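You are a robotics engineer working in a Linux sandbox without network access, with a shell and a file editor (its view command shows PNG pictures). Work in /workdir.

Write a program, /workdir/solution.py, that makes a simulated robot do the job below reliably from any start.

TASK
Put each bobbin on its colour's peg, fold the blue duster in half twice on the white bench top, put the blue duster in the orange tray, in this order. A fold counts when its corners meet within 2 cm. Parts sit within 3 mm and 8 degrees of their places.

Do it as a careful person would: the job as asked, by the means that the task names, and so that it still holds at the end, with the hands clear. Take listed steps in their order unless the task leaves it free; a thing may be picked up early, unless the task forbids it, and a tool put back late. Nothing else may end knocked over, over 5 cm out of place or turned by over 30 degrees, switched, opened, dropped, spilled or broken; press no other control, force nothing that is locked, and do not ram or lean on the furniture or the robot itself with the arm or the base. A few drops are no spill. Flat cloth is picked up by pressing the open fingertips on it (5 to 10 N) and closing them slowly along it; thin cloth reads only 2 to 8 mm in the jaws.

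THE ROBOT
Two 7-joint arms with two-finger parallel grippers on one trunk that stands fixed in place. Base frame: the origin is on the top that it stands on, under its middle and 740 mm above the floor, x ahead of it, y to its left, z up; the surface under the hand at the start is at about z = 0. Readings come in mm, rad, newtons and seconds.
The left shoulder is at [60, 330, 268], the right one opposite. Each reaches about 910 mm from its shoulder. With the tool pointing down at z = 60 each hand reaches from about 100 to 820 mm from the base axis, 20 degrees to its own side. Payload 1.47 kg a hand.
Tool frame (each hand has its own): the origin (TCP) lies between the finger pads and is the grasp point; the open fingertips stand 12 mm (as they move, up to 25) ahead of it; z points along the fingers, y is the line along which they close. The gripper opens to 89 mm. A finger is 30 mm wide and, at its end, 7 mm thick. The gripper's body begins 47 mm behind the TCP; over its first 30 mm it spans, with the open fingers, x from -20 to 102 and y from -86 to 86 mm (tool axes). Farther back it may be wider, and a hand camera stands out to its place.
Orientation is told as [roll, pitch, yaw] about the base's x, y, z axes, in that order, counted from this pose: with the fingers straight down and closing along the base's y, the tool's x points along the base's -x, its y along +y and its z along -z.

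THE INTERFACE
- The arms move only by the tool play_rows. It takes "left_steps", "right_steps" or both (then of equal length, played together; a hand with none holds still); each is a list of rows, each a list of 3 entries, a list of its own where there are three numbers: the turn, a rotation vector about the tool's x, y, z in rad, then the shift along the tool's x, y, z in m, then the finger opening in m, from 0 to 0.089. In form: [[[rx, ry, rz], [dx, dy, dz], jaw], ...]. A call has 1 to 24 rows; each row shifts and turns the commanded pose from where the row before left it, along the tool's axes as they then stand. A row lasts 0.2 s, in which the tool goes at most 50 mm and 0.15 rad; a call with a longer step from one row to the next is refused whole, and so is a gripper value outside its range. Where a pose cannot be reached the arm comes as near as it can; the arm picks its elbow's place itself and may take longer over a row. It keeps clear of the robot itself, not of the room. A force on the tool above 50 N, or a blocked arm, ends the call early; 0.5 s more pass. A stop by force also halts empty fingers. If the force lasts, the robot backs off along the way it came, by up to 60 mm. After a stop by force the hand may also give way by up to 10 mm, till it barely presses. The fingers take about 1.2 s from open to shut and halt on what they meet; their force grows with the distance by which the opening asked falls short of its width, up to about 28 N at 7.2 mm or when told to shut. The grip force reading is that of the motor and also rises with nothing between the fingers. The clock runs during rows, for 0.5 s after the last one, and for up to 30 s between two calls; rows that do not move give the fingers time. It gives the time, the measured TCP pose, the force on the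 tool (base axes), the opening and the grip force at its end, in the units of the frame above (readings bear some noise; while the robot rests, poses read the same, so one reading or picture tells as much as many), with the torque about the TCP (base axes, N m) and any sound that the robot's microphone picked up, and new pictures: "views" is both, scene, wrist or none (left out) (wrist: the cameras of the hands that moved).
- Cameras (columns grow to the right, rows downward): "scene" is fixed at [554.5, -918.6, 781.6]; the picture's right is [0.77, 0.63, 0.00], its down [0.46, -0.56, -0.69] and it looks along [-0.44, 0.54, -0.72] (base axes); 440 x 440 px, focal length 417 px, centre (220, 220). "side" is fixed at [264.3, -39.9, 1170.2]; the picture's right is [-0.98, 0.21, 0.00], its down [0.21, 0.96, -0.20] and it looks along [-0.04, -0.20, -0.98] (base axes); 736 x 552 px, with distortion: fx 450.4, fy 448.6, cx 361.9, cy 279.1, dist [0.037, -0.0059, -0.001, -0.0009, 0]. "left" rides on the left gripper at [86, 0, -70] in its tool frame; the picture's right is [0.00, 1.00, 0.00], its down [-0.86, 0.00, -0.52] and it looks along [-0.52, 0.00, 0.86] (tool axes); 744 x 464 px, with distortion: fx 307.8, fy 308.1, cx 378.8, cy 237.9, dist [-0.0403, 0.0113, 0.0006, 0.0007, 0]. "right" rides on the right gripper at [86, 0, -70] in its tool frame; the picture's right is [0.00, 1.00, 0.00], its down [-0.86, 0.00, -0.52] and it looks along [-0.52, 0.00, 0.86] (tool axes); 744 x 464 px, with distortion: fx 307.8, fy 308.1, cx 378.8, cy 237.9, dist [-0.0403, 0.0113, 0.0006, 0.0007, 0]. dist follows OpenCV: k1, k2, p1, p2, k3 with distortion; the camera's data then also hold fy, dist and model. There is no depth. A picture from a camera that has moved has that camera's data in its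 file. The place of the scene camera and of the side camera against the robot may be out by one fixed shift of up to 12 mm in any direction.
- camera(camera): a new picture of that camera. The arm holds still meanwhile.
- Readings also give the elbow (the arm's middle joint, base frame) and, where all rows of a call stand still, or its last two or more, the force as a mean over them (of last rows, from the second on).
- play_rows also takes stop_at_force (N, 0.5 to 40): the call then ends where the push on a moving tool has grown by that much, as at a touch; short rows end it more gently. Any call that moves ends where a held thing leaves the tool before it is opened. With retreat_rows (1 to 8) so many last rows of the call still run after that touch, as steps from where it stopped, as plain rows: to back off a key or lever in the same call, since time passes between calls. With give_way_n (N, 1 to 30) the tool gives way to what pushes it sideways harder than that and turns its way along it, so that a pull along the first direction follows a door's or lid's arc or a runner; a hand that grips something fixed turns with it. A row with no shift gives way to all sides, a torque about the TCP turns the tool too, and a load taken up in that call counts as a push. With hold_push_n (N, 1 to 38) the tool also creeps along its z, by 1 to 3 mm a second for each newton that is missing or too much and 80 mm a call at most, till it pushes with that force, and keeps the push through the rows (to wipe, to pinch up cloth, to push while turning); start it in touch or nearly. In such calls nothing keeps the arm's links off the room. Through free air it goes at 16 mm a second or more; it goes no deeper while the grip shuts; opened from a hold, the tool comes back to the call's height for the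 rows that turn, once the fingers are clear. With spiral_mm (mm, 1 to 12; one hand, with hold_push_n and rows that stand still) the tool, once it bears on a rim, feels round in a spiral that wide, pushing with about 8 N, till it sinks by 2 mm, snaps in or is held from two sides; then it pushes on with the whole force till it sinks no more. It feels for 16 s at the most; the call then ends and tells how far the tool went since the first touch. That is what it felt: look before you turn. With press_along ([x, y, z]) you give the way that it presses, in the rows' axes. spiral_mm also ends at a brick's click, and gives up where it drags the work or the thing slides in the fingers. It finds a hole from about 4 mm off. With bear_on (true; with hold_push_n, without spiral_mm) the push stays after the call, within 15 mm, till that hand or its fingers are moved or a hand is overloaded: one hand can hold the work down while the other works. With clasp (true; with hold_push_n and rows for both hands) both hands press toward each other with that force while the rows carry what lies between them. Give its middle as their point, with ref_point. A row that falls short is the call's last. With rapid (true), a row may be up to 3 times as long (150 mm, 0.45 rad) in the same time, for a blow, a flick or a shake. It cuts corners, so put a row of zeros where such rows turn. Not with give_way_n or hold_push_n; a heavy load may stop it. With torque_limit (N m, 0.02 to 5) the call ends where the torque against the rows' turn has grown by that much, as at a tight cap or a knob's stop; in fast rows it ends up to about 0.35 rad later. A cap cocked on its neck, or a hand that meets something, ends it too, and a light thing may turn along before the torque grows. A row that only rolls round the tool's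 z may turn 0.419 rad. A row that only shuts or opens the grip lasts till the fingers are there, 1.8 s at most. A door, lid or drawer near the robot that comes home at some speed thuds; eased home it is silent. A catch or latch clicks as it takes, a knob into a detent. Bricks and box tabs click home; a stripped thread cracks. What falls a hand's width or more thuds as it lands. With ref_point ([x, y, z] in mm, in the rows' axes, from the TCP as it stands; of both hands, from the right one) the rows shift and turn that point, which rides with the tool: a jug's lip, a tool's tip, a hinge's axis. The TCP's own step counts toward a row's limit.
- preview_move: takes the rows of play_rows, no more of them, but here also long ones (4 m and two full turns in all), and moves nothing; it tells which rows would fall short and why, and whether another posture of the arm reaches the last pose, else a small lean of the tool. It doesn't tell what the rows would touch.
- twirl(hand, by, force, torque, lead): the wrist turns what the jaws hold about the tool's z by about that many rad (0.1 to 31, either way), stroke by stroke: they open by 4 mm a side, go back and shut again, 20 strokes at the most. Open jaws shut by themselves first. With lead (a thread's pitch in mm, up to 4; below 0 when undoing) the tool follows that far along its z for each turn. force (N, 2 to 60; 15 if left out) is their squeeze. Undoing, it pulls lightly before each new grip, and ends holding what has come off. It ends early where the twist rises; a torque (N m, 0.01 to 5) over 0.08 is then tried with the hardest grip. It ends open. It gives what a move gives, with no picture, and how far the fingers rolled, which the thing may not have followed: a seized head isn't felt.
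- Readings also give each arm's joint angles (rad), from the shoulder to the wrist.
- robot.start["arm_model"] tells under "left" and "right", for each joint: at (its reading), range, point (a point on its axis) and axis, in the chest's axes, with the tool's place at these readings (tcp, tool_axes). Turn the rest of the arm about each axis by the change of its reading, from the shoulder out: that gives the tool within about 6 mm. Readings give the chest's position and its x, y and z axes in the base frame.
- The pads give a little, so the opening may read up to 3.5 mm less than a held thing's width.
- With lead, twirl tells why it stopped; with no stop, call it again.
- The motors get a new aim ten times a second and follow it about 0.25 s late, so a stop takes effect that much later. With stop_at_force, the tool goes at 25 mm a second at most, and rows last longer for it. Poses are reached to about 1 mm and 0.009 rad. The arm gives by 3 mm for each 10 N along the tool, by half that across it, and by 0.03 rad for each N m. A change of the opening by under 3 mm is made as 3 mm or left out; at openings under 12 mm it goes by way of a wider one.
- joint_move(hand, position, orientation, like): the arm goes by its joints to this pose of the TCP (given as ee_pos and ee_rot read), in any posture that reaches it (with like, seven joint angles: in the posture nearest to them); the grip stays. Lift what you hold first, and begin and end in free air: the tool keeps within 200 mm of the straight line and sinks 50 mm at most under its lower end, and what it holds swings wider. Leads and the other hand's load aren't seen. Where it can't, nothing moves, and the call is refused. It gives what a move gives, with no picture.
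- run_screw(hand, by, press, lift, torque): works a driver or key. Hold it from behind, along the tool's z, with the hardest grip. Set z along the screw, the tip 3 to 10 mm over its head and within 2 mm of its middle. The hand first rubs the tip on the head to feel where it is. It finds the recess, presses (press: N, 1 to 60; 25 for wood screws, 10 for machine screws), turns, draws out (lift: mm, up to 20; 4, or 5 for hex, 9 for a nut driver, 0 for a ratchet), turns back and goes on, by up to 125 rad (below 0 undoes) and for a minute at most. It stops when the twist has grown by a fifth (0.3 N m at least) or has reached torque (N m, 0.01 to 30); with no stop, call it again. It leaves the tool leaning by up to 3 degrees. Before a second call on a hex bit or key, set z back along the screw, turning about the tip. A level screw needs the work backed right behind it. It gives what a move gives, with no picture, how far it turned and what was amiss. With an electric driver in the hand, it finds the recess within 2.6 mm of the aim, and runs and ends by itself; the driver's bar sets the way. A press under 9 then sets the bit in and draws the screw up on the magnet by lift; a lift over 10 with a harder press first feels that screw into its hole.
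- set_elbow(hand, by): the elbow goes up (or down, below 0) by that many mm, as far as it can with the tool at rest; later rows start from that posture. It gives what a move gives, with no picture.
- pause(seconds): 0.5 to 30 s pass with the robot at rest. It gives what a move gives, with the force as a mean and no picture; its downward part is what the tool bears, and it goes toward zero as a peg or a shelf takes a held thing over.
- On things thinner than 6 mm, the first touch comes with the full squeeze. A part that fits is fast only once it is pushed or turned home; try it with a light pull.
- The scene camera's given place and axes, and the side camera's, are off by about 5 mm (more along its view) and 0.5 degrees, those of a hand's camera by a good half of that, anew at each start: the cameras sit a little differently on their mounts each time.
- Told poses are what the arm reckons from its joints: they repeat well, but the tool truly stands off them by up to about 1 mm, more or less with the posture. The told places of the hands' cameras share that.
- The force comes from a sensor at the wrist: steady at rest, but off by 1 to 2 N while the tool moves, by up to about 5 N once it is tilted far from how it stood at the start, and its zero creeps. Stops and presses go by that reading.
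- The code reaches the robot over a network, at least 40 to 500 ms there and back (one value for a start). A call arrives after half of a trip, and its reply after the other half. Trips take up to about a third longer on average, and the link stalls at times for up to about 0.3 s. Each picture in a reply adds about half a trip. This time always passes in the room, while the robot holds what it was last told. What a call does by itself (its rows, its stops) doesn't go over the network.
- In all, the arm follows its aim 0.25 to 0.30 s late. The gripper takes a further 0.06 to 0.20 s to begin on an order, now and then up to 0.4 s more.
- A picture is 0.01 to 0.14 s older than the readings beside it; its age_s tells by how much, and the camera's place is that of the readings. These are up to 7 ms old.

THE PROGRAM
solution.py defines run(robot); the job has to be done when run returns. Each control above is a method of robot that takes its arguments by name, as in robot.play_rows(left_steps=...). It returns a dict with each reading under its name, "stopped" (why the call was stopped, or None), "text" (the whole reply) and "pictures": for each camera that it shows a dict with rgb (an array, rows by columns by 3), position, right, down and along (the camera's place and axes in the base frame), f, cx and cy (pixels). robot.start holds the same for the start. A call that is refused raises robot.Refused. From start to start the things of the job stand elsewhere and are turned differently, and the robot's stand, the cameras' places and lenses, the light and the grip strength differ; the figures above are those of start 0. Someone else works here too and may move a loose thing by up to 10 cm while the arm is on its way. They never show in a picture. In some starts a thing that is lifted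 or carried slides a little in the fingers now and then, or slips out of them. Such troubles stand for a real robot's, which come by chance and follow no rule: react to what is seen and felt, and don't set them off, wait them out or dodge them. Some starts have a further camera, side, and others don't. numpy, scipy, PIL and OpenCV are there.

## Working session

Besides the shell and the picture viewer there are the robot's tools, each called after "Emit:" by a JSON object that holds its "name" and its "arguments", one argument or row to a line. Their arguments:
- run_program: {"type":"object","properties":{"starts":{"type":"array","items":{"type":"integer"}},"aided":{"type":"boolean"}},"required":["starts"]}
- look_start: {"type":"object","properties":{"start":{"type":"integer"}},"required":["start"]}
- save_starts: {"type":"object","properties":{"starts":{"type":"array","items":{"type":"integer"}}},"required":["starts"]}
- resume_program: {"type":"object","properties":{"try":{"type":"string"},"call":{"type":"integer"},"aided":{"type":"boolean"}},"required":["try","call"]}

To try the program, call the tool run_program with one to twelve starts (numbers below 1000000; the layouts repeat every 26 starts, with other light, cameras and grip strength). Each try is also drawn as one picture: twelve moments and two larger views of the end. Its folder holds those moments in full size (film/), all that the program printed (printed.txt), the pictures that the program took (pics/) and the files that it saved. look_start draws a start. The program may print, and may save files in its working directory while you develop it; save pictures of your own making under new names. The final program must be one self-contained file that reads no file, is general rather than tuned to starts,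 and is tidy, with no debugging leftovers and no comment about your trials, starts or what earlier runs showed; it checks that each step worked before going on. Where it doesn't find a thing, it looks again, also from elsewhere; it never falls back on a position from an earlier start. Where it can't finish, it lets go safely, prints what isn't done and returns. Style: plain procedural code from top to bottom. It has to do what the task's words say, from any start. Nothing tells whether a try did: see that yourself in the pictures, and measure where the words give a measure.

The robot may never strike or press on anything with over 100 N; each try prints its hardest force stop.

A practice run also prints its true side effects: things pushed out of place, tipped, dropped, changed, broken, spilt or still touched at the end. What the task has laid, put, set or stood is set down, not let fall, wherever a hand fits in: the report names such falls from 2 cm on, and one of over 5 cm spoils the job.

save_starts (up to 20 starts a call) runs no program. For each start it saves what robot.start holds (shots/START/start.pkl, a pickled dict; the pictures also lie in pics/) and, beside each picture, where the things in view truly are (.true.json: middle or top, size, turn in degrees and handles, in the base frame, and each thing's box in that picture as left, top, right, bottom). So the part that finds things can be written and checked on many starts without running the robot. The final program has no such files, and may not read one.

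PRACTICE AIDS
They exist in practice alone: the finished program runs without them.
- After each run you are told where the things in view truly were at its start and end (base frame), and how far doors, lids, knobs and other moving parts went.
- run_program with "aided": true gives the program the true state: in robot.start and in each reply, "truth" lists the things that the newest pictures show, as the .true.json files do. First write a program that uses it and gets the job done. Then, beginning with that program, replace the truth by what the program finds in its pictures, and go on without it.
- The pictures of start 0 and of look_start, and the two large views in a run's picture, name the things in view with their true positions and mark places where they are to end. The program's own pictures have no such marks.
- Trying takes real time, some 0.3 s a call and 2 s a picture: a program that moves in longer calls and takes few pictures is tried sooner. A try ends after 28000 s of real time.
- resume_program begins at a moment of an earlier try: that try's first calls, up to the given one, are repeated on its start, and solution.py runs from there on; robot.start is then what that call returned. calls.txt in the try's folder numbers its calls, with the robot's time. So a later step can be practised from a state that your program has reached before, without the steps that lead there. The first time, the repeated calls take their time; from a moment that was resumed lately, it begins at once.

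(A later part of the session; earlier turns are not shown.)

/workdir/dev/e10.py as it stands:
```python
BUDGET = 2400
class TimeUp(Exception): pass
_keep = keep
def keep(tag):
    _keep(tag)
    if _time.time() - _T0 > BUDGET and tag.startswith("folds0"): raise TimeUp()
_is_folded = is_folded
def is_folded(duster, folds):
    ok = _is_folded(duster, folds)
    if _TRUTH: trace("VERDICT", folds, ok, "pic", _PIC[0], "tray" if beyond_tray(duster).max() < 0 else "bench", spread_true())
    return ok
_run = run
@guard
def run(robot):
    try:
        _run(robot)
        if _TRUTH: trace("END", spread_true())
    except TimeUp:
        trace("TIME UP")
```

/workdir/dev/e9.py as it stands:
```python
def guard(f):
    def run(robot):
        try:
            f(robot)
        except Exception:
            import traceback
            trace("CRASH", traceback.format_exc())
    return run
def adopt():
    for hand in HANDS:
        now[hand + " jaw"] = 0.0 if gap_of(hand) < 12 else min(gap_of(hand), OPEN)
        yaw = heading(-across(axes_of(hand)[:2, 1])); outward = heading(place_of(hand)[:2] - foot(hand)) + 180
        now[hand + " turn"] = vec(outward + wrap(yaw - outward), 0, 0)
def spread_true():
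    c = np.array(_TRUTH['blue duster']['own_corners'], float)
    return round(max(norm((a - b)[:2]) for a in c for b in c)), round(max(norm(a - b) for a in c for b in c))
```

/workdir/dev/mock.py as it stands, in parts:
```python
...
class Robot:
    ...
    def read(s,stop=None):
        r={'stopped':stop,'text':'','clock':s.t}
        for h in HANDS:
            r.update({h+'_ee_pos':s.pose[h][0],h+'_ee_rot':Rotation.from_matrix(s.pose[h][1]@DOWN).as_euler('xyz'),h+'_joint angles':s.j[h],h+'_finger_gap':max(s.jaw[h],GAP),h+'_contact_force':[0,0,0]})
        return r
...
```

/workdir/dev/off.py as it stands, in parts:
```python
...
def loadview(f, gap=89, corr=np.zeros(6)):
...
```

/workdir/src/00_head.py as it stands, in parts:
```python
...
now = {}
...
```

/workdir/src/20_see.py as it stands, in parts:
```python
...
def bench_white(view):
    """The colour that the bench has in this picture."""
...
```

```bash
cd /workdir && cat > /tmp/c1.py <<'EOF'
exec(open('/workdir/dev/off.py').read())
def trace(*a): pass
now['front']=500
for f in sorted(glob.glob('runs/040_start108/pics/*right.png'))[:14]:
    v=loadview(f); print(f[-14:], bench_white(v).round(), end=' | ')
print()
# tray from last pictures of tray runs
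import re
for run in sorted(glob.glob('runs/040_*')):
    L=[l for l in open(run+'/log.txt') if 'over tray' in l or 'in tray' in l]
    if L: print(run, [l[:20] for l in L])
EOF
python3 /tmp/c1.py; sed -n 120,409p src/30_bobbins.py
```

```text
/000_right.png [151. 126. 104.] | /006_right.png [163. 136. 113.] | /009_right.png [156. 130. 107.] | /013_right.png [148. 123. 101.] | /018_right.png [152. 127. 105.] | /021_right.png [158. 132. 109.] | /023_right.png [161. 134. 110.] | /027_right.png [159. 133. 110.] | /029_right.png [155. 129. 107.] | /038_right.png [140. 117.  97.] | /040_right.png [153. 127. 105.] | /045_right.png [150. 125. 104.] | /049_right.png [183. 154. 129.] | /051_right.png [192. 161. 134.] | 
runs/040_start117 ['[600|1390|c389]    c', '[609|1426|c392]    c']
runs/040_start126 ['[682|1657|c436]    c', '[691|1733|c439]    c']
    found = (loose_bobbin(view, colour, (-200, -900), (now["front"], 900)) for view in views)
    return max((f for f in found if f), key=lambda f: f[1], default=(None,))[0]


def obstacles_for(colour):
    loose = [(spot[:2], BOBBIN_RADIUS) for c, spot in now["spots"].items() if c != colour and spot is not None]
    return loose + [(peg_of(c), BOBBIN_RADIUS if c in now["seated"] else BORE_RADIUS) for c in COLOURS]


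def finger_room(xy, axes, obstacles):
    """Room beside the open fingers, and under the camera if that hangs low, at a grip on a bobbin."""
    parts = [xy + side * 38 * axes[:2, 1] for side in (-1, 1)]
    if (axes @ vec(102, 0, -47))[2] < 12:
        parts.append(xy + (axes @ vec(95, 0, -55))[:2])
    return min([norm(part - spot) - radius for part in parts for spot, radius in obstacles] + [32.0])


def hover_posture(hand, place, axes):
    """A posture at hover height from which the hand can sink to a pose; or None."""
    other = other_balls(hand)
    low = posture(hand, place, axes, other)
    high = None if low is None else inverse(hand, at(place, HOVER), axes, low)
    return high if high is not None and clearance(hand, high, other) > 8 else None


def approaches(hand, spot, pitch, obstacles=()):
    """Tool poses and hover postures for taking or setting an upright bobbin, the best first."""
    outward = heading(spot[:2] - foot(hand)) + 180
    merits = {turn: finger_room(spot[:2], pointing(outward + turn, pitch), obstacles) for turn in range(-150, 151, 15)}
    for turn in sorted(merits, key=lambda t: 0.06 * abs(t) - merits[t]):
        place, axes = spot + GRIP_HEIGHT * UP, pointing(outward + turn, pitch)
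        joints = hover_posture(hand, place, axes) if merits[turn] > 12 else None
        if joints is not None:
            yield place, axes, joints


def hover_over(hand, choices):
    """Goes over the first of the poses to which the hand can then sink."""
    for place, axes, joints in itertools.islice(choices, 4):
        if travel(hand, at(place, HOVER), axes, joints, HOVER - 10) and reachable(hand, [(place, axes, None)]):
            return True
        if now["reading"]["stopped"] and gap_of(hand) < 30:
            break
    return False


def holds_bobbin(hand):
    return 33 < gap_of(hand) < 44 and now[hand + " jaw"] == 0


def low_way(hand, colour):
    """Marks that take a gripped bobbin toward its peg just over the bench, as far as the way is free."""
    start, axes, obstacles = place_of(hand) + SKIM * UP, axes_of(hand), obstacles_for(colour)
    ways = []
    for aside in (0, 20, -20, 40, -40, 60, -60):
        direction, joints, end = toward(heading(peg_of(colour) - start[:2]) + aside), joints_of(hand), start
        for place in start + np.arange(12, 500, 12)[:, None] * at(direction, 0):
            joints = inverse(hand, place, axes, joints)
            lifted = None if joints is None else inverse(hand, at(place, HOVER), axes, joints)
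            if (lifted is None or not unfolded(lifted) or clearance(hand, joints) < 15 or on_holder(place[:2], 45)
                    or room_at(place[:2]) < 30 or finger_room(place[:2], axes, obstacles) < 16
                    or min(norm(place[:2] - spot) - radius for spot, radius in obstacles) < BOBBIN_RADIUS + 12):
                break
            end = min(end, place, key=lambda p: norm(p[:2] - peg_of(colour)))
        ways.append([(start, axes, None), (end, axes, None)])
    return min(ways, key=lambda way: norm(way[-1][0][:2] - peg_of(colour)))


def grip_and_lift(hand, place, axes, colour=None):
    """Sinks round a bobbin, grips it and comes up again; one bound for its peg stays low while it can. Tells whether it is held."""
    if not go(hand, place, axes, 60.0, stop_at_force=10):
        go(hand, jaw=0.0)
    if holds_bobbin(hand) and colour:
        way = low_way(hand, colour)
        trace("skim", way[0][0], way[1][0], norm(way[1][0][:2] - peg_of(colour)))
        move({hand: way}, step=20.0, least=2)
        now["spots"][colour] = at(place_of(hand), level_at(place_of(hand)[:2]))
    if not holds_bobbin(hand):
        go(hand, jaw=60.0)
    go(hand, at(place_of(hand), HOVER), axes, step=20.0)
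    trace("lifted", gap_of(hand))
    return holds_bobbin(hand)


def take_bobbin(hand, colour):
    """From the hover, looks at an upright bobbin twice on the way down and takes it. Tells whether it is held."""
    axes = axes_of(hand)
    for tolerance in (14.0, 4.0):
        spot = now["spots"][colour]
        seen = loose_bobbin(look(hand), colour, spot[:2] - 15, spot[:2] + 15)
        trace("take", colour, spot, seen)
        if seen is None or norm(seen[0] - spot) > tolerance:
            rise(hand, HOVER + 60)
            seen = loose_bobbin(look(hand), colour, spot[:2] - 150, spot[:2] + 150)
            now["spots"][colour] = seen[0] if seen and seen[1] > 0.45 else None
            return False
        now["spots"][colour] = seen[0]
        if tolerance > 5:
            go(hand, seen[0] + (BOBBIN_HEIGHT + 34) * UP, axes, 60.0)
    return grip_and_lift(hand, now["spots"][colour] + GRIP_HEIGHT * UP, axes, colour)


def release_bobbin(hand, opening=53.0):
    go(hand, jaw=opening)
    rise(hand, HOVER)


def seat_bobbin(hand, colour, pitch):
    """Carries the held bobbin to its peg and lowers it to the plate. Tells whether it got down."""
    for _ in range(4):
        if not holds_bobbin(hand) or not hover_over(hand, approaches(hand, at(peg_of(colour), PLATE_TOP), pitch)):
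            return False
        planned, axes = peg_of(colour), axes_of(hand)
        if not track_holder(look(hand)):
            find_holder(hand)
        elif norm(peg_of(colour) - planned) < 12 and holds_bobbin(hand):
            aimed = peg_of(colour)
            go(hand, at(aimed, PEG_TOP + GRIP_HEIGHT + 18), axes)
            if track_holder(look(hand)) and norm(peg_of(colour) - aimed) < 3 and holds_bobbin(hand):
                seat = at(peg_of(colour), PLATE_TOP + GRIP_HEIGHT)
                truth_log("over peg", colour)
                move({hand: [(seat + (PEG_TOP - PLATE_TOP + 12) * UP, axes, None), (seat - 2 * UP, axes, None)]},
                     step=5.0, stop_at_force=8)
                trace("lowered", place_of(hand) - seat, now["reading"][hand + "_contact_force"])
                if 15 < place_of(hand)[2] - seat[2] < PEG_TOP - PLATE_TOP + 3 and holds_bobbin(hand):
                    go(hand, least=3, hold_push_n=8, spiral_mm=5, press_along=(axes.T @ -UP).tolist())
                    trace("spiral", place_of(hand) - seat)
                short = place_of(hand)[2] - seat[2]
                if short < 15 and holds_bobbin(hand):
                    return True
                if short > PEG_TOP - PLATE_TOP - 8:
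                    rise(hand, HOVER)
                    return False
            rise(hand, HOVER)
    return False


def free_spots(hand, colour):
    """Bare places within easy reach of a hand, the roomiest first."""
    xy = grid((100, -800), (now["front"], 800), 25.0).reshape(-1, 2)
    room = np.min([room_at(xy)] + [np.linalg.norm(xy - spot, axis=1) - radius for spot, radius in obstacles_for(colour)], axis=0)
    merit = np.minimum(room, 110) - 0.15 * np.abs(np.linalg.norm(xy - foot(hand), axis=1) - 330)
    return [xy[i] for i in np.argsort(-merit)[:150] if room[i] > 45 and not on_holder(xy[i], 40)]


def set_down(hand, colour, choices):
    """Stands the held bobbin on the bench, by the first of the poses that can be reached."""
    if holds_bobbin(hand) and hover_over(hand, choices) and holds_bobbin(hand):
        go(hand, at(place_of(hand), GRIP_HEIGHT + 25))
        go(hand, at(place_of(hand), 22), step=4.0, stop_at_force=4)
        now["spots"][colour] = at(place_of(hand), 0)
        release_bobbin(hand, 70.0)
    elif holds_bobbin(hand):
        raise GiveUp(f"there is no place to set the {colour} bobbin down")
    else:
        go(hand, jaw=60.0)
        now["spots"][colour] = None


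def helping_hands(hand):
    """The hand and then the other one, with the idle one out of the way."""
    yield hand
    park(hand)
    yield other_hand(hand)


def shift_bobbin(hand, colour):
    """Moves an awkwardly placed bobbin, with either hand, to where the given hand reaches it easily."""
    for helper in helping_hands(hand):
        for pitch in (0, -10, 15, -22, 30):
            if hover_over(helper, approaches(helper, now["spots"][colour], pitch, obstacles_for(colour))):
                if take_bobbin(helper, colour):
                    set_down(helper, colour, (choice for xy in free_spots(hand, colour)[::3]
                                              for choice in approaches(helper, at(xy, 0), pitch, obstacles_for(colour))))
                if helper != hand:
                    park(helper)
                return


def upright_poses(helper, hand, colour, pitch):
    """Poses with room for a hand that leans far over while it stands a bobbin up."""
    obstacles = obstacles_for(colour)
    for xy in free_spots(hand, colour)[::2]:
        for turn in (0, -30, 30, -60, 60, -90, 90):
            axes = pointing(heading(xy - foot(helper)) + 180 + turn, pitch)
            behind = [xy - distance * unit(axes[:2, 2]) for distance in (55, 100, 150)]
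            if all(norm(p - spot) > radius + 88 for p in behind for spot, radius in obstacles) and room_at(behind[0]) > 60:
                joints = hover_posture(helper, at(xy, 26), axes)
                if joints is not None:
                    yield at(xy, 26), axes, joints
                    break


def stand_up(hand, colour, pose):
    """Takes a bobbin that lies on its side by its winding, tips it upright and sets it down."""
    obstacles = obstacles_for(colour)
    for helper in helping_hands(hand):
        for pitch, flip in itertools.product((-8, 5, -16), (0, 180)):
            place, axes = at(pose, level_at(pose[:2]) + 31), pointing(pose[2] + flip, pitch)
            joints = hover_posture(helper, place, axes) if finger_room(pose[:2], axes, obstacles) > 9 else None
            if joints is None or not hover_over(helper, iter([(place, axes, joints)])):
                continue
            go(helper, jaw=60.0)
            seen = see_lying_bobbin(look(helper), colour, pose[:2] - 20, pose[:2] + 20, obstacles)
            trace("stand up", colour, pose, seen)
            if seen is not None and abs(wrap(2 * (seen[2] - pose[2]))) < 60:
                axes = pointing(pose[2] + flip + wrap(2 * (seen[2] - pose[2])) / 2, pitch)
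                place = at(seen, place[2]) - 10 * axes[:, 2] * (1, 1, 0)
                go(helper, at(place, 75), axes)
                if grip_and_lift(helper, place, axes):
                    set_down(helper, colour, upright_poses(helper, hand, colour, min(pitch + 72, 66)))
            if helper != hand:
                park(helper)
            return


def search_bobbin(hand, colour):
    """Looks all over the bench for a bobbin, and sets it upright if it lies on its side."""
    now["spots"][colour] = None
    go(hand, jaw=OPEN)
    for view in lookouts(hand):
        box = (-200, -900), (now["front"], 900)
        upright, lying = loose_bobbin(view, colour, *box), see_lying_bobbin(view, colour, *box, obstacles_for(colour))
        trace("search", colour, upright, lying)
        if upright and (lying is None or upright[1] > 0.6):
            now["spots"][colour] = upright[0]
            return
        if lying is not None:
            stand_up(hand, colour, lying)
            return


def is_seated(view, colour):
    top = PLATE_TOP + BOBBIN_HEIGHT
    seen = see_bobbin(view, colour, peg_of(colour) - 10, peg_of(colour) + 10, top)
    trace("seated", colour, seen, peg_of(colour))
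    return seen is not None and norm(seen[0] - peg_of(colour)) < 5


def put_bobbin(hand, colour):
    """One attempt at getting a bobbin onto its peg, or into a better place for that."""
    spot, obstacles = now["spots"][colour], obstacles_for(colour)
    if spot is None or (spot[2] > 0 and norm(spot[:2] - peg_of(colour)) < 10):
        view = look_at(hand, peg_of(colour), 220) if spot is not None else None
        if view and track_holder(view) and is_seated(view, colour):
            now["seated"].append(colour)
        else:
            search_bobbin(hand, colour)
        return
    pitches = sorted((0, -8, -15, -22, -26, 15), key=lambda p: now["failed"].count((colour, p)))
    pitches = (p for p in pitches if any(approaches(hand, at(peg_of(colour), PLATE_TOP), p)))
    pitch = next((p for p in pitches if any(approaches(hand, spot, p, obstacles))), None)
    trace("bobbin", colour, spot, "pitch", pitch)
    if pitch is None or now["failed"].count((colour, pitch)) > 1:
        shift_bobbin(hand, colour)
        now["failed"] = [entry for entry in now["failed"] if entry[0] != colour]
    elif not hover_over(hand, approaches(hand, spot, pitch, obstacles)):
        now["failed"].append((colour, pitch))
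    elif take_bobbin(hand, colour):
        spot = now["spots"][colour]
        if seat_bobbin(hand, colour, pitch):
            release_bobbin(hand)
            now["spots"][colour] = at(peg_of(colour), PLATE_TOP)
            if is_seated(look(hand), colour):
                now["seated"].append(colour)
        else:
            now["failed"] += [(colour, pitch)] * holds_bobbin(hand)
            set_down(hand, colour, approaches(hand, spot, pitch, obstacles))


def turn_of(hand, colour):
    """Pegs close to the arm come first, as the hand leans over the others there; then the bobbins nearest the holder."""
    spot = now["spots"][colour]
    return min(norm(peg_of(colour) - foot(hand)), 165), np.inf if spot is None else norm(spot[:2] - now["holder"][:2])


def put_bobbins(hand):
    calibrate_on_holder(hand)
    views = [{**view, **corrected(view["told"], now[hand + " camera"])} for view in now.pop("survey")]
    now["spots"] = {colour: bobbin_anywhere(views, colour) for colour in COLOURS}
    map_room(views)
    trace("spots", now["spots"])
    for colour in sorted(COLOURS, key=lambda c: turn_of(hand, c)) * 3:
        for _ in range(5):
            if colour not in now["seated"]:
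                put_bobbin(hand, colour)
    go(hand, jaw=OPEN)
    missing = [colour for colour in COLOURS if colour not in now["seated"]]
    if missing:
        raise GiveUp("these bobbins are not on their pegs: " + ", ".join(missing))
```

```bash
cd /workdir && sed -i 's/^BUDGET = .*/BUDGET = 1800/' dev/e10.py && python3 build.py dev/e9.py dev/e10.py && cp -r src dev/src_041
```

```text
1898 lines
```

Emit:
{"name": "run_program", "arguments": {
  "starts": [52,53,54,55,56,57,58,62,66,93,71,102],
  "aided": true
}}

```text
start 52: the program ran to its end; ended at 823 s after 401 calls; force stops 0; side effects: none; picture: runs/041_start52/film.png
truly, at the start (base frame, mm): bobbin holder middle [61.0, -539.0, 24.0], turned 91.0 degrees; red wire bobbin middle [276.0, -560.0, 23.0], turned 75.0 degrees; white wire bobbin middle [372.0, -533.0, 23.0], turned -3.0 degrees; green wire bobbin middle [382.0, -600.0, 23.0], turned 54.0 degrees; blue wire bobbin middle [393.0, -397.0, 23.0], turned 12.0 degrees; black wire bobbin middle [303.0, -465.0, 23.0], turned -161.0 degrees; yellow wire bobbin middle [319.0, -702.0, 23.0], turned 135.0 degrees; blue duster middle [256.0, -198.0, 19.0], its own corners [[223.0, -225.0, 1.0], [145.0, -143.0, 1.0], [313.0, -187.0, 1.0], [335.0, -334.0, 1.0]], 29% lying open; white bench top top [110.0, -260.0, 0.0], turned 90.0 degrees; cloth tray top [260.0, 125.0, 4.0], turned 90.0 degrees; orange tray middle [260.0, 125.0, 14.0], turned 90.0 degrees
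truly, at the end (base frame, mm): bobbin holder middle [61.0, -539.0, 24.0], turned 91.0 degrees; red wire bobbin middle [97.0, -606.0, 33.0], turned 58.0 degrees; white wire bobbin middle [95.0, -539.0, 33.0], turned -49.0 degrees; green wire bobbin middle [94.0, -470.0, 33.0], turned 32.0 degrees; blue wire bobbin middle [29.0, -608.0, 33.0], turned -62.0 degrees; black wire bobbin middle [27.0, -540.0, 33.0], turned 128.0 degrees; yellow wire bobbin middle [26.0, -471.0, 33.0], turned 87.0 degrees; blue duster middle [236.0, -289.0, 5.0], its own corners [[386.0, -506.0, 5.0], [203.0, -406.0, 5.0], [189.0, -80.0, 2.0], [407.0, -122.0, 1.0]], 68% lying open; white bench top top [110.0, -260.0, 0.0], turned 90.0 degrees; cloth tray top [260.0, 125.0, 4.0], turned 90.0 degrees

start 53: the program ran to its end; ended at 651 s after 395 calls; force stops 0; side effects: none; picture: runs/041_start53/film.png
truly, at the start (base frame, mm): bobbin holder middle [31.0, -593.0, 24.0], turned 45.0 degrees; red wire bobbin middle [203.0, -560.0, 23.0], turned 157.0 degrees; white wire bobbin middle [184.0, -381.0, 23.0], turned 9.0 degrees; green wire bobbin middle [378.0, -744.0, 23.0], turned -34.0 degrees; blue wire bobbin middle [373.0, -549.0, 23.0], turned -57.0 degrees; black wire bobbin middle [344.0, -464.0, 23.0], turned -151.0 degrees; yellow wire bobbin middle [255.0, -734.0, 23.0], turned 75.0 degrees; blue duster middle [262.0, -216.0, 19.0], its own corners [[246.0, -262.0, 1.0], [156.0, -185.0, 1.0], [327.0, -204.0, 1.0], [399.0, -344.0, 1.0]], 29% lying open; white bench top top [110.0, -260.0, 0.0], turned 90.0 degrees; cloth tray top [260.0, 125.0, 4.0], turned 90.0 degrees; orange tray middle [260.0, 125.0, 14.0], turned 90.0 degrees
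truly, at the end (base frame, mm): bobbin holder middle [33.0, -592.0, 24.0], turned 46.0 degrees; red wire bobbin middle [9.0, -664.0, 33.0], turned 117.0 degrees; white wire bobbin middle [57.0, -616.0, 33.0], turned -59.0 degrees; green wire bobbin middle [104.0, -567.0, 33.0], turned -62.0 degrees; blue wire bobbin middle [-40.0, -617.0, 33.0], turned -139.0 degrees; black wire bobbin middle [9.0, -569.0, 33.0], turned 134.0 degrees; yellow wire bobbin middle [56.0, -520.0, 33.0], turned 49.0 degrees; blue duster middle [286.0, -297.0, 2.0], its own corners [[199.0, -92.0, 14.0], [166.0, -447.0, 2.0], [443.0, -519.0, 1.0], [481.0, -143.0, -13.0]], 84% lying open; white bench top top [110.0, -260.0, 0.0], turned 90.0 degrees; cloth tray top [260.0, 125.0, 4.0], turned 90.0 degrees

start 54: the program ran to its end; ended at 1164 s after 650 calls; force stops 0; side effects: none; picture: runs/041_start54/film.png
truly, at the start (base frame, mm): bobbin holder middle [42.0, -574.0, 24.0], turned 119.0 degrees; red wire bobbin middle [240.0, -597.0, 23.0], turned -92.0 degrees; white wire bobbin middle [372.0, -545.0, 23.0], turned 60.0 degrees; green wire bobbin middle [269.0, -446.0, 23.0], turned -163.0 degrees; blue wire bobbin middle [381.0, -632.0, 23.0], turned 16.0 degrees; black wire bobbin middle [321.0, -782.0, 23.0], turned 26.0 degrees; yellow wire bobbin middle [404.0, -472.0, 23.0], turned -164.0 degrees; blue duster middle [264.0, -238.0, 22.0], its own corners [[248.0, -260.0, 1.0], [156.0, -190.0, 1.0], [355.0, -242.0, 6.0], [337.0, -380.0, 1.0]], 21% lying open; white bench top top [110.0, -260.0, 0.0], turned 90.0 degrees; cloth tray top [260.0, 125.0, 4.0], turned 90.0 degrees; orange tray middle [260.0, 125.0, 14.0], turned 90.0 degrees
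truly, at the end (base frame, mm): bobbin holder middle [42.0, -574.0, 24.0], turned 119.0 degrees; red wire bobbin middle [105.0, -617.0, 33.0], turned -117.0 degrees; white wire bobbin middle [72.0, -557.0, 33.0], turned 37.0 degrees; green wire bobbin middle [38.0, -498.0, 33.0], turned 128.0 degrees; blue wire bobbin middle [46.0, -650.0, 33.0], turned -34.0 degrees; black wire bobbin middle [13.0, -590.0, 33.0], turned -15.0 degrees; yellow wire bobbin middle [-21.0, -531.0, 33.0], turned 106.0 degrees; blue duster middle [256.0, -282.0, 5.0], its own corners [[200.0, -106.0, 20.0], [185.0, -419.0, 2.0], [436.0, -483.0, 1.0], [397.0, -97.0, 19.0]], 71% lying open; white bench top top [110.0, -260.0, 0.0], turned 90.0 degrees; cloth tray top [260.0, 125.0, 4.0], turned 90.0 degrees

start 55: the program ran to its end; ended at 761 s after 412 calls; force stops 0; side effects: none; picture: runs/041_start55/film.png
truly, at the start (base frame, mm): bobbin holder middle [25.0, -517.0, 24.0], turned 52.0 degrees; red wire bobbin middle [247.0, -567.0, 23.0], turned 81.0 degrees; white wire bobbin middle [378.0, -569.0, 23.0], turned 68.0 degrees; green wire bobbin middle [387.0, -497.0, 23.0], turned -112.0 degrees; blue wire bobbin middle [331.0, -741.0, 23.0], turned 96.0 degrees; black wire bobbin middle [280.0, -463.0, 23.0], turned -143.0 degrees; yellow wire bobbin middle [339.0, -669.0, 23.0], turned -1.0 degrees; blue duster middle [302.0, -249.0, 20.0], its own corners [[279.0, -280.0, 1.0], [196.0, -205.0, 1.0], [386.0, -241.0, 1.0], [389.0, -383.0, 1.0]], 25% lying open; white bench top top [110.0, -260.0, 0.0], turned 90.0 degrees; cloth tray top [260.0, 125.0, 4.0], turned 90.0 degrees; orange tray middle [260.0, 125.0, 14.0], turned 90.0 degrees
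truly, at the end (base frame, mm): bobbin holder middle [24.0, -517.0, 24.0], turned 52.0 degrees; red wire bobbin middle [9.0, -591.0, 33.0], turned 43.0 degrees; white wire bobbin middle [51.0, -538.0, 33.0], turned 12.0 degrees; green wire bobbin middle [94.0, -484.0, 33.0], turned -134.0 degrees; blue wire bobbin middle [-45.0, -549.0, 33.0], turned 37.0 degrees; black wire bobbin middle [-2.0, -495.0, 33.0], turned 143.0 degrees; yellow wire bobbin middle [40.0, -442.0, 33.0], turned -44.0 degrees; blue duster middle [345.0, -264.0, 3.0], its own corners [[312.0, -72.0, 13.0], [315.0, -444.0, 8.0], [465.0, -454.0, -17.0], [471.0, -77.0, 5.0]], 50% lying open; white bench top top [110.0, -260.0, 0.0], turned 90.0 degrees; cloth tray top [260.0, 125.0, 4.0], turned 90.0 degrees

start 56: the program ran to its end; ended at 599 s after 383 calls; force stops 0; side effects: none; picture: runs/041_start56/film.png
truly, at the start (base frame, mm): bobbin holder middle [160.0, -516.0, 24.0], turned -129.0 degrees; red wire bobbin middle [328.0, -571.0, 23.0], turned -82.0 degrees; white wire bobbin middle [347.0, -631.0, 23.0], turned -179.0 degrees; green wire bobbin middle [414.0, -568.0, 23.0], turned 57.0 degrees; blue wire bobbin middle [273.0, -268.0, 23.0], turned 21.0 degrees; black wire bobbin middle [392.0, -347.0, 23.0], turned 103.0 degrees; yellow wire bobbin middle [460.0, -298.0, 23.0], turned -175.0 degrees; blue duster middle [353.0, -66.0, 20.0], its own corners [[337.0, -98.0, 1.0], [237.0, -42.0, 1.0], [439.0, -57.0, 1.0], [414.0, -201.0, 5.0]], 24% lying open; white bench top top [160.0, -110.0, 0.0], turned 90.0 degrees; cloth tray top [310.0, 275.0, 4.0], turned 90.0 degrees; orange tray middle [310.0, 275.0, 14.0], turned 90.0 degrees
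truly, at the end (base frame, mm): bobbin holder middle [161.0, -515.0, 24.0], turned -129.0 degrees; red wire bobbin middle [178.0, -441.0, 33.0], turned -98.0 degrees; white wire bobbin middle [134.0, -494.0, 33.0], turned 161.0 degrees; green wire bobbin middle [92.0, -546.0, 33.0], turned 10.0 degrees; blue wire bobbin middle [231.0, -485.0, 33.0], turned -37.0 degrees; black wire bobbin middle [188.0, -537.0, 33.0], turned 47.0 degrees; yellow wire bobbin middle [144.0, -589.0, 33.0], turned 108.0 degrees; blue duster middle [312.0, 283.0, 9.0], its own corners [[405.0, 195.0, 5.0], [405.0, 188.0, 22.0], [397.0, 182.0, 11.0], [407.0, 195.0, 11.0]], 25% lying open; white bench top top [160.0, -110.0, 0.0], turned 90.0 degrees; cloth tray top [310.0, 276.0, 4.0], turned 90.0 degrees; orange tray middle [310.0, 276.0, 14.0], turned 90.0 degrees
Done: the bobbins are on their pegs, and the duster lies in the tray, folded twice.

start 57: the program ran to its end; ended at 1002 s after 466 calls; force stops 0; side effects: none; picture: runs/041_start57/film.png
truly, at the start (base frame, mm): bobbin holder middle [126.0, -522.0, 24.0], turned -145.0 degrees; red wire bobbin middle [301.0, -405.0, 23.0], turned -169.0 degrees; white wire bobbin middle [376.0, -380.0, 23.0], turned 94.0 degrees; green wire bobbin middle [445.0, -443.0, 23.0], turned 78.0 degrees; blue wire bobbin middle [459.0, -559.0, 23.0], turned -165.0 degrees; black wire bobbin middle [307.0, -549.0, 23.0], turned -34.0 degrees; yellow wire bobbin middle [311.0, -623.0, 23.0], turned 65.0 degrees; blue duster middle [319.0, -166.0, 20.0], its own corners [[309.0, -204.0, 1.0], [209.0, -157.0, 3.0], [372.0, -148.0, 1.0], [393.0, -298.0, 1.0]], 27% lying open; white bench top top [160.0, -210.0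, 0.0], turned 90.0 degrees; cloth tray top [310.0, 175.0, 4.0], turned 90.0 degrees; orange tray middle [310.0, 175.0, 14.0], turned 90.0 degrees
truly, at the end (base frame, mm): bobbin holder middle [124.0, -523.0, 24.0], turned -145.0 degrees; red wire bobbin middle [160.0, -457.0, 33.0], turned 157.0 degrees; white wire bobbin middle [105.0, -494.0, 33.0], turned 28.0 degrees; green wire bobbin middle [49.0, -534.0, 33.0], turned 2.0 degrees; blue wire bobbin middle [199.0, -512.0, 33.0], turned 171.0 degrees; black wire bobbin middle [144.0, -551.0, 33.0], turned -61.0 degrees; yellow wire bobbin middle [88.0, -589.0, 33.0], turned 30.0 degrees; blue duster middle [275.0, -231.0, 6.0], its own corners [[229.0, -15.0, 1.0], [245.0, -344.0, 6.0], [350.0, -446.0, 3.0], [451.0, -84.0, 1.0]], 60% lying open; white bench top top [160.0, -210.0, 0.0], turned 90.0 degrees; cloth tray top [310.0, 175.0, 4.0], turned 90.0 degrees

start 58: the program ran to its end; ended at 375 s after 222 calls; force stops 0; side effects: bobbin blue on the floor; picture: runs/041_start58/film.png
truly, at the start (base frame, mm): bobbin holder middle [65.0, -575.0, 24.0], turned -81.0 degrees; red wire bobbin middle [318.0, -352.0, 23.0], turned 164.0 degrees; white wire bobbin middle [199.0, -453.0, 23.0], turned 115.0 degrees; green wire bobbin middle [412.0, -632.0, 23.0], turned 101.0 degrees; blue wire bobbin middle [197.0, -535.0, 23.0], turned -91.0 degrees; black wire bobbin middle [240.0, -322.0, 23.0], turned -150.0 degrees; yellow wire bobbin middle [413.0, -450.0, 23.0], turned 79.0 degrees; blue duster middle [370.0, -168.0, 22.0], its own corners [[358.0, -209.0, 1.0], [272.0, -123.0, 1.0], [432.0, -167.0, 1.0], [373.0, -247.0, 14.0]], 21% lying open; white bench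 top top [160.0, -210.0, 0.0], turned 90.0 degrees; cloth tray top [310.0, 175.0, 4.0], turned 90.0 degrees; orange tray middle [310.0, 175.0, 14.0], turned 90.0 degrees
truly, at the end (base frame, mm): bobbin holder middle [67.0, -574.0, 24.0], turned -80.0 degrees; red wire bobbin middle [22.0, -512.0, 33.0], turned 66.0 degrees; white wire bobbin middle [34.0, -579.0, 33.0], turned 51.0 degrees; green wire bobbin middle [45.0, -647.0, 33.0], turned 50.0 degrees; blue wire bobbin middle [631.0, -573.0, -717.0], turned -80.0 degrees; black wire bobbin middle [100.0, -568.0, 33.0], turned 110.0 degrees; yellow wire bobbin middle [112.0, -635.0, 33.0], turned 18.0 degrees; blue duster middle [370.0, -168.0, 22.0], its own corners [[358.0, -209.0, 1.0], [272.0, -123.0, 1.0], [432.0, -167.0, 1.0], [373.0, -247.0, 14.0]], 21% lying open; white bench top top [160.0, -210.0, 0.0], turned 90.0 degrees; cloth tray top [310.0, 175.0, 4.0], turned 90.0 degrees
Stopped, as these bobbins are not on their pegs: blue. Not done: the blue bobbin on its peg, the duster folded twice and in the tray

start 62: the program ran to its end; ended at 717 s after 497 calls; force stops 0; side effects: none; picture: runs/041_start62/film.png
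truly, at the start (base frame, mm): bobbin holder middle [99.0, -523.0, 24.0], turned 143.0 degrees; red wire bobbin middle [211.0, -331.0, 23.0], turned -127.0 degrees; white wire bobbin middle [402.0, -315.0, 23.0], turned -165.0 degrees; green wire bobbin middle [321.0, -304.0, 23.0], turned 60.0 degrees; blue wire bobbin middle [301.0, -411.0, 23.0], turned -99.0 degrees; black wire bobbin middle [431.0, -456.0, 23.0], turned -1.0 degrees; yellow wire bobbin middle [343.0, -569.0, 23.0], turned -167.0 degrees; blue duster middle [338.0, -68.0, 20.0], its own corners [[311.0, -86.0, 1.0], [261.0, 19.0, 3.0], [400.0, -87.0, 1.0], [354.0, -229.0, 1.0]], 23% lying open; white bench top top [160.0, -110.0, 0.0], turned 90.0 degrees; cloth tray top [310.0, 275.0, 4.0], turned 90.0 degrees; orange tray middle [310.0, 275.0, 14.0], turned 90.0 degrees
truly, at the end (base frame, mm): bobbin holder middle [99.0, -523.0, 24.0], turned 143.0 degrees; red wire bobbin middle [174.0, -537.0, 33.0], turned 172.0 degrees; white wire bobbin middle [119.0, -496.0, 33.0], turned 121.0 degrees; green wire bobbin middle [65.0, -454.0, 33.0], turned -49.0 degrees; blue wire bobbin middle [132.0, -591.0, 33.0], turned -154.0 degrees; black wire bobbin middle [78.0, -550.0, 33.0], turned -69.0 degrees; yellow wire bobbin middle [23.0, -509.0, 33.0], turned 132.0 degrees; blue duster middle [413.0, -96.0, -8.0], its own corners [[515.0, -313.0, -63.0], [496.0, 54.0, -85.0], [374.0, 61.0, 28.0], [343.0, -258.0, 11.0]], 59% lying open; white bench top top [160.0, -110.0, 0.0], turned 90.0 degrees; cloth tray top [310.0, 275.0, 4.0], turned 90.0 degrees; orange tray middle [310.0, 275.0, 14.0], turned 90.0 degrees

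start 66: the program ran to its end; ended at 767 s after 463 calls; force stops 0; side effects: none; picture: runs/041_start66/film.png
truly, at the start (base frame, mm): bobbin holder middle [185.0, -574.0, 24.0], turned -92.0 degrees; red wire bobbin middle [357.0, -519.0, 23.0], turned 92.0 degrees; white wire bobbin middle [304.0, -596.0, 23.0], turned -72.0 degrees; green wire bobbin middle [285.0, -744.0, 23.0], turned -40.0 degrees; blue wire bobbin middle [378.0, -658.0, 23.0], turned -31.0 degrees; black wire bobbin middle [454.0, -329.0, 23.0], turned 165.0 degrees; yellow wire bobbin middle [348.0, -381.0, 23.0], turned 54.0 degrees; blue duster middle [322.0, -200.0, 23.0], its own corners [[298.0, -220.0, 1.0], [249.0, -110.0, 2.0], [377.0, -234.0, 10.0], [281.0, -305.0, 12.0]], 20% lying open; white bench top top [160.0, -210.0, 0.0], turned 90.0 degrees; cloth tray top [310.0, 175.0, 4.0], turned 90.0 degrees; orange tray middle [310.0, 175.0, 14.0], turned 90.0 degrees
truly, at the end (base frame, mm): bobbin holder middle [187.0, -567.0, 24.0], turned -90.0 degrees; red wire bobbin middle [152.0, -499.0, 33.0], turned 62.0 degrees; white wire bobbin middle [153.0, -567.0, 33.0], turned -92.0 degrees; green wire bobbin middle [153.0, -635.0, 33.0], turned -52.0 degrees; blue wire bobbin middle [221.0, -498.0, 33.0], turned -34.0 degrees; black wire bobbin middle [220.0, -566.0, 33.0], turned 107.0 degrees; yellow wire bobbin middle [221.0, -635.0, 33.0], turned 2.0 degrees; blue duster middle [255.0, -236.0, 10.0], its own corners [[438.0, -397.0, 8.0], [260.0, -377.0, 2.0], [237.0, -59.0, 12.0], [322.0, -100.0, 1.0]], 49% lying open; white bench top top [160.0, -210.0, 0.0], turned 90.0 degrees; cloth tray top [310.0, 175.0, 4.0], turned 90.0 degrees

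start 93: the program ran to its end; ended at 847 s after 412 calls; force stops 0; side effects: none; picture: runs/041_start93/film.png
truly, at the start (base frame, mm): bobbin holder middle [37.0, -172.0, 24.0], turned 177.0 degrees; red wire bobbin middle [450.0, -150.0, 23.0], turned 56.0 degrees; white wire bobbin middle [349.0, -174.0, 23.0], turned -65.0 degrees; green wire bobbin middle [463.0, -498.0, 23.0], turned -85.0 degrees; blue wire bobbin middle [262.0, -433.0, 23.0], turned -79.0 degrees; black wire bobbin middle [283.0, -312.0, 23.0], turned -74.0 degrees; yellow wire bobbin middle [371.0, -435.0, 23.0], turned 89.0 degrees; blue duster middle [350.0, 18.0, 22.0], its own corners [[341.0, -5.0, 1.0], [232.0, 32.0, 8.0], [376.0, 26.0, 20.0], [421.0, -102.0, 1.0]], 21% lying open; white bench top top [160.0, -10.0, 0.0], turned 90.0 degrees; cloth tray top [310.0, 375.0, 4.0], turned 90.0 degrees
truly, at the end (base frame, mm): bobbin holder middle [37.0, -172.0, 24.0], turned 177.0 degrees; red wire bobbin middle [106.0, -140.0, 33.0], turned 108.0 degrees; white wire bobbin middle [39.0, -137.0, 33.0], turned -42.0 degrees; green wire bobbin middle [-30.0, -134.0, 33.0], turned 82.0 degrees; blue wire bobbin middle [103.0, -208.0, 33.0], turned 35.0 degrees; black wire bobbin middle [35.0, -205.0, 33.0], turned 23.0 degrees; yellow wire bobbin middle [-33.0, -202.0, 33.0], turned -126.0 degrees; blue duster middle [246.0, -6.0, 10.0], its own corners [[219.0, -169.0, 22.0], [202.0, 143.0, 2.0], [273.0, 209.0, 11.0], [424.0, -137.0, 13.0]], 48% lying open; white bench top top [160.0, -10.0, 0.0], turned 90.0 degrees; cloth tray top [310.0, 375.0, 4.0], turned 90.0 degrees; orange tray middle [310.0, 375.0, 14.0], turned 90.0 degrees

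start 71: the program ran to its end; ended at 781 s after 483 calls; force stops 0; side effects: none; picture: runs/041_start71/film.png
truly, at the start (base frame, mm): bobbin holder middle [26.0, -576.0, 24.0], turned -73.0 degrees; red wire bobbin middle [394.0, -406.0, 23.0], turned 59.0 degrees; white wire bobbin middle [300.0, -686.0, 23.0], turned 59.0 degrees; green wire bobbin middle [321.0, -600.0, 23.0], turned 2.0 degrees; blue wire bobbin middle [388.0, -493.0, 23.0], turned 117.0 degrees; black wire bobbin middle [234.0, -391.0, 23.0], turned -56.0 degrees; yellow wire bobbin middle [402.0, -772.0, 23.0], turned -28.0 degrees; blue duster middle [325.0, -230.0, 20.0], its own corners [[291.0, -249.0, 1.0], [232.0, -165.0, 8.0], [375.0, -222.0, 1.0], [335.0, -378.0, 1.0]], 24% lying open; white bench top top [110.0, -260.0, 0.0], turned 90.0 degrees; cloth tray top [260.0, 125.0, 4.0], turned 90.0 degrees; orange tray middle [260.0, 125.0, 14.0], turned 90.0 degrees
truly, at the end (base frame, mm): bobbin holder middle [23.0, -566.0, 24.0], turned -75.0 degrees; red wire bobbin middle [-28.0, -510.0, 33.0], turned 31.0 degrees; white wire bobbin middle [-10.0, -576.0, 33.0], turned 10.0 degrees; green wire bobbin middle [7.0, -640.0, 33.0], turned -43.0 degrees; blue wire bobbin middle [38.0, -492.0, 33.0], turned 47.0 degrees; black wire bobbin middle [55.0, -558.0, 33.0], turned -125.0 degrees; yellow wire bobbin middle [72.0, -624.0, 33.0], turned -63.0 degrees; blue duster middle [269.0, -254.0, 2.0], its own corners [[451.0, -55.0, 1.0], [177.0, -64.0, 10.0], [175.0, -445.0, 9.0], [449.0, -446.0, 14.0]], 83% lying open; white bench top top [110.0, -260.0, 0.0], turned 90.0 degrees; cloth tray top [260.0, 125.0, 4.0], turned 90.0 degrees

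start 102: the program ran to its end; ended at 828 s after 424 calls; force stops 0; side effects: none; picture: runs/041_start102/film.png
truly, at the start (base frame, mm): bobbin holder middle [188.0, -115.0, 24.0], turned -6.0 degrees; red wire bobbin middle [442.0, -328.0, 23.0], turned -144.0 degrees; white wire bobbin middle [371.0, -118.0, 23.0], turned -110.0 degrees; green wire bobbin middle [221.0, -339.0, 23.0], turned -69.0 degrees; blue wire bobbin middle [316.0, -249.0, 23.0], turned 134.0 degrees; black wire bobbin middle [409.0, -201.0, 23.0], turned -172.0 degrees; yellow wire bobbin middle [318.0, -343.0, 23.0], turned -85.0 degrees; blue duster middle [355.0, 122.0, 21.0], its own corners [[334.0, 92.0, 1.0], [254.0, 175.0, 1.0], [418.0, 119.0, 1.0], [441.0, -18.0, 9.0]], 24% lying open; white bench top top [160.0, 90.0, 0.0], turned 90.0 degrees; cloth tray top [310.0, 475.0, 4.0], turned 90.0 degrees; orange tray middle [310.0, 475.0, 14.0], turned 90.0 degrees
truly, at the end (base frame, mm): bobbin holder middle [188.0, -115.0, 24.0], turned -6.0 degrees; red wire bobbin middle [116.0, -141.0, 33.0], turned -72.0 degrees; white wire bobbin middle [184.0, -149.0, 33.0], turned -90.0 degrees; green wire bobbin middle [251.0, -157.0, 33.0], turned 7.0 degrees; blue wire bobbin middle [124.0, -74.0, 33.0], turned -163.0 degrees; black wire bobbin middle [191.0, -81.0, 33.0], turned -129.0 degrees; yellow wire bobbin middle [259.0, -89.0, 33.0], turned -32.0 degrees; blue duster middle [344.0, -325.0, 5.0], its own corners [[466.0, -271.0, 1.0], [438.0, -284.0, 9.0], [473.0, -282.0, 1.0], [469.0, -279.0, 2.0]], 26% lying open; white bench top top [160.0, 90.0, 0.0], turned 90.0 degrees; cloth tray top [313.0, 478.0, 4.0], turned 90.0 degrees; orange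 tray middle [313.0, 478.0, 14.0], turned 90.0 degrees
```

```bash
cd /workdir && python3 dev/l5.py 041; grep -h VERDICT runs/041*/log.txt | cut -c1-80
```

```text
== 041_start102
229s c138 0.24 F0 r3:16 H l1:30 T486 r0:2 T330 S
404s c215 0.66 F0 e(8,2) e(-0,-1) scoop[l2:17 r3:25] e(5,3) e(3,2) placed(12,11|392) left(8,7|395)
516s c267 0.51 F1 e(3) e(8) scoop[r2:26] e(2) l1:167 e(1,5) placed(9,13|19) left(9,11|20)
622s c321 0.26 F2 e(2,6) e(2,5) scoop[l0:160 r0:9] in tray(4,10|13) left(1,12|18)
744s c385 0.26 F2 r1:137 H
827s c424 0.26 F0
== 041_start52
296s c170 0.29 F0 r3:11 H l1:10 T440 r0:47E r2:45 T298 S
505s c261 0.51 F0 e(2,36) !stop e(1,7) e(1,10) e(1,11)
585s c302 0.48 F0 r2:88J H r1:25 H l2:11 T487 r1:30 T324 S
822s c401 0.68 F0
== 041_start53
200s c147 0.29 F0 r3:47 H l1:5 T456 r0:7 T300 S
330s c213 0.69 F0 e(2,2) e(-5,-2) scoop[l2:12 r3:25] e(-1,0) e(20,3) placed(142,151|419) left(121,155|425)
413s c263 0.51 F0 e(20,4) e(-1,-0) scoop[l1:42E r0:23]
466s c295 0.45 F0 r3:45 H r2:41 H l0:7 T489 r1:20 T344 S
651s c395 0.84 F0
== 041_start54
198s c136 0.21 F0 r3:51 H r1:8 H l3:14J T488 r2:3 T352 S
408s c235 0.76 F0 e(1,12) e(-2,3) scoop[l0:24 r1:14] e(-1,1) e(5,3) placed(139,141|412) left(133,164|408)
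500s c285 0.51 F0 e(7,3) e(2,2) scoop[l3:18 r2:24] e(0,3) e(0,1) placed(30,21|385) left(27,15|387)
594s c337 0.49 F1 e(2) e(2) scoop[r3:9] e(1) l3:146 e(0,14) placed(26,19|41) left(26,19|47)
687s c390 0.24 F2 e(-1,5) e(15,5) e(17,11) e(6,1) scoop[l1:146 r1:2]
766s c437 0.26 F2 e(3,-0) e(14,11) e(4,-0) e(13,11)
830s c479 0.27 F2 e(13,11) e(3,-0) e(13,11) e(2,-0) scoop[l1:151 r1:13]
910s c526 0.26 F2 r0:107 H r0:46 H r2:38J H l0:3 T482 r1:10 T317 S
1164s c650 0.71 F0
== 041_start55
238s c149 0.25 F0 r3:16 H l1:9 T482
347s c204 0.56 F0 e(21,([ 377) e(-,([ 457)
396s c229 0.65 F0 e(-14,([ 471) e(-16,([ 412) e(-,11)
451s c262 0.48 F0 r3:18 H r1:2 H l3:27 T489 r2:11 T323 S
663s c362 0.74 F0 e(1,17) e(-1,1) scoop[l0:25 r1:4] e(-0,2) e(2,1) placed(164,171|417) left(159,150|412)
760s c412 0.50 F0
== 041_start56
188s c137 0.24 F0 r3:13 H l1:3 T474 r0:1 T336 S
326s c212 0.74 F0 e(1,2) e(-4,-3) scoop[l2:27 r3:24] e(3,2) e(1,1) placed(11,16|391) left(4,4|394)
414s c264 0.52 F1 e(1) e(5) scoop[r2:24] e(1) l2:177 e(3,4) placed(4,10|20) left(4,2|19)
499s c317 0.26 F2 e(2,9) e(3,6) scoop[l0:162 r0:10] in tray(3,3|15) left(2,10|16)
594s c379 0.25 F2
== 041_start57
271s c149 0.27 F0 r3:15 H l1:2
369s c192 0.24 F0 r1:65J H r3:11 H r1:39 H l3:16 T448 r2:1 T353 S
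668s c320 0.31 F0 r1:15 H r3:14 H r1:43 H r2:9 H l0:35 T485 r1:50 T353 S
1001s c466 0.60 F0
== 041_start58

== 041_start62
188s c141 0.23 F0 r3:22J H l1:6 T489 r0:8 T322 S
318s c216 0.80 F0 e(-0,-2) e(2,-0) e(2,1) e(-2,-2)
368s c256 0.74 F0 e(-2,-2) e(2,1) e(-3,-3) e(2,1)
418s c296 0.69 F0 e(3,1) e(-2,-5) e(2,1) e(-3,-3)
467s c336 0.74 F0 r0:27 H l2:21 T486 r3:9 T339 S
598s c411 0.76 F0 e(18,2) e(6,-3) e(3,-0) e(1,-7) scoop[l1:79E r0:25]
669s c459 0.63 F0 e(2,-5) e(2,-6) e(2,-6) e(0,-5)
717s c497 0.59 F0
== 041_start66
241s c151 0.20 F0 r3:48 H r2:8 H l0:1 T488 r1:31 T275 S
429s c251 0.81 F0 e(2,4) e(2,5) e(-3,-4) e(2,4)
485s c291 0.76 F0 e(2,4) e(2,4) e(-2,-2) e(2,4)
540s c331 0.74 F0 e(2,4) e(-4,-3) e(2,5) e(-4,-2)
592s c371 0.78 F0 r0:32 H l2:7 T488 r1:20J r1:16 T297 S
767s c463 0.49 F0
== 041_start71
309s c223 0.24 F0 r3:33 H l1:31 T450 !slip r0:47 T189 S
443s c289 0.58 F0 e(1,22) e(-9,5) scoop[l2:9 r3:100E]
500s c321 0.51 F0 e(-9,3) e(-3,5) e(3,7) e(3,12)
551s c361 0.49 F0 r0:105 H r2:24 H r3:2 H l1:16 T488 r2:5 T351 S
781s c483 0.83 F0
== 041_start93
270s c154 0.21 F0 r3:20 H l1:1 T455 r0:2 T265 S
422s c219 0.65 F0 e(0,-2) e(6,0) e(4,-2) scoop[l2:75 r3:28] e(-4,7) e(-2,4) placed(118,169|266) left(101,170|265)
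542s c277 0.38 F0 r3:49 H r1:60 H r3:12 H l1:17 T455 r0:6J r0:7 T301 S
846s c409 0.48 F0
[516|1198|c267] VERDICT 1 True pic 74 bench (395, 395)
[622|1538|c321] VERDICT 2 True pic 88 bench (25, 26)
[744|2079|c385] VERDICT 2 True pic 109 tray (18, 23)
[594|1447|c337] VERDICT 1 True pic 95 bench (387, 389)
[687|1812|c390] VERDICT 2 True pic 109 bench (45, 85)
[766|2092|c437] VERDICT 2 True pic 124 bench (74, 78)
[830|2280|c479] VERDICT 2 True pic 138 bench (71, 71)
[910|2557|c526] VERDICT 2 True pic 153 bench (60, 72)
[414|962|c264] VERDICT 1 True pic 74 bench (394, 394)
[499|1202|c317] VERDICT 2 True pic 88 bench (19, 22)
[594|1487|c379] VERDICT 2 True pic 109 tray (16, 18)
```

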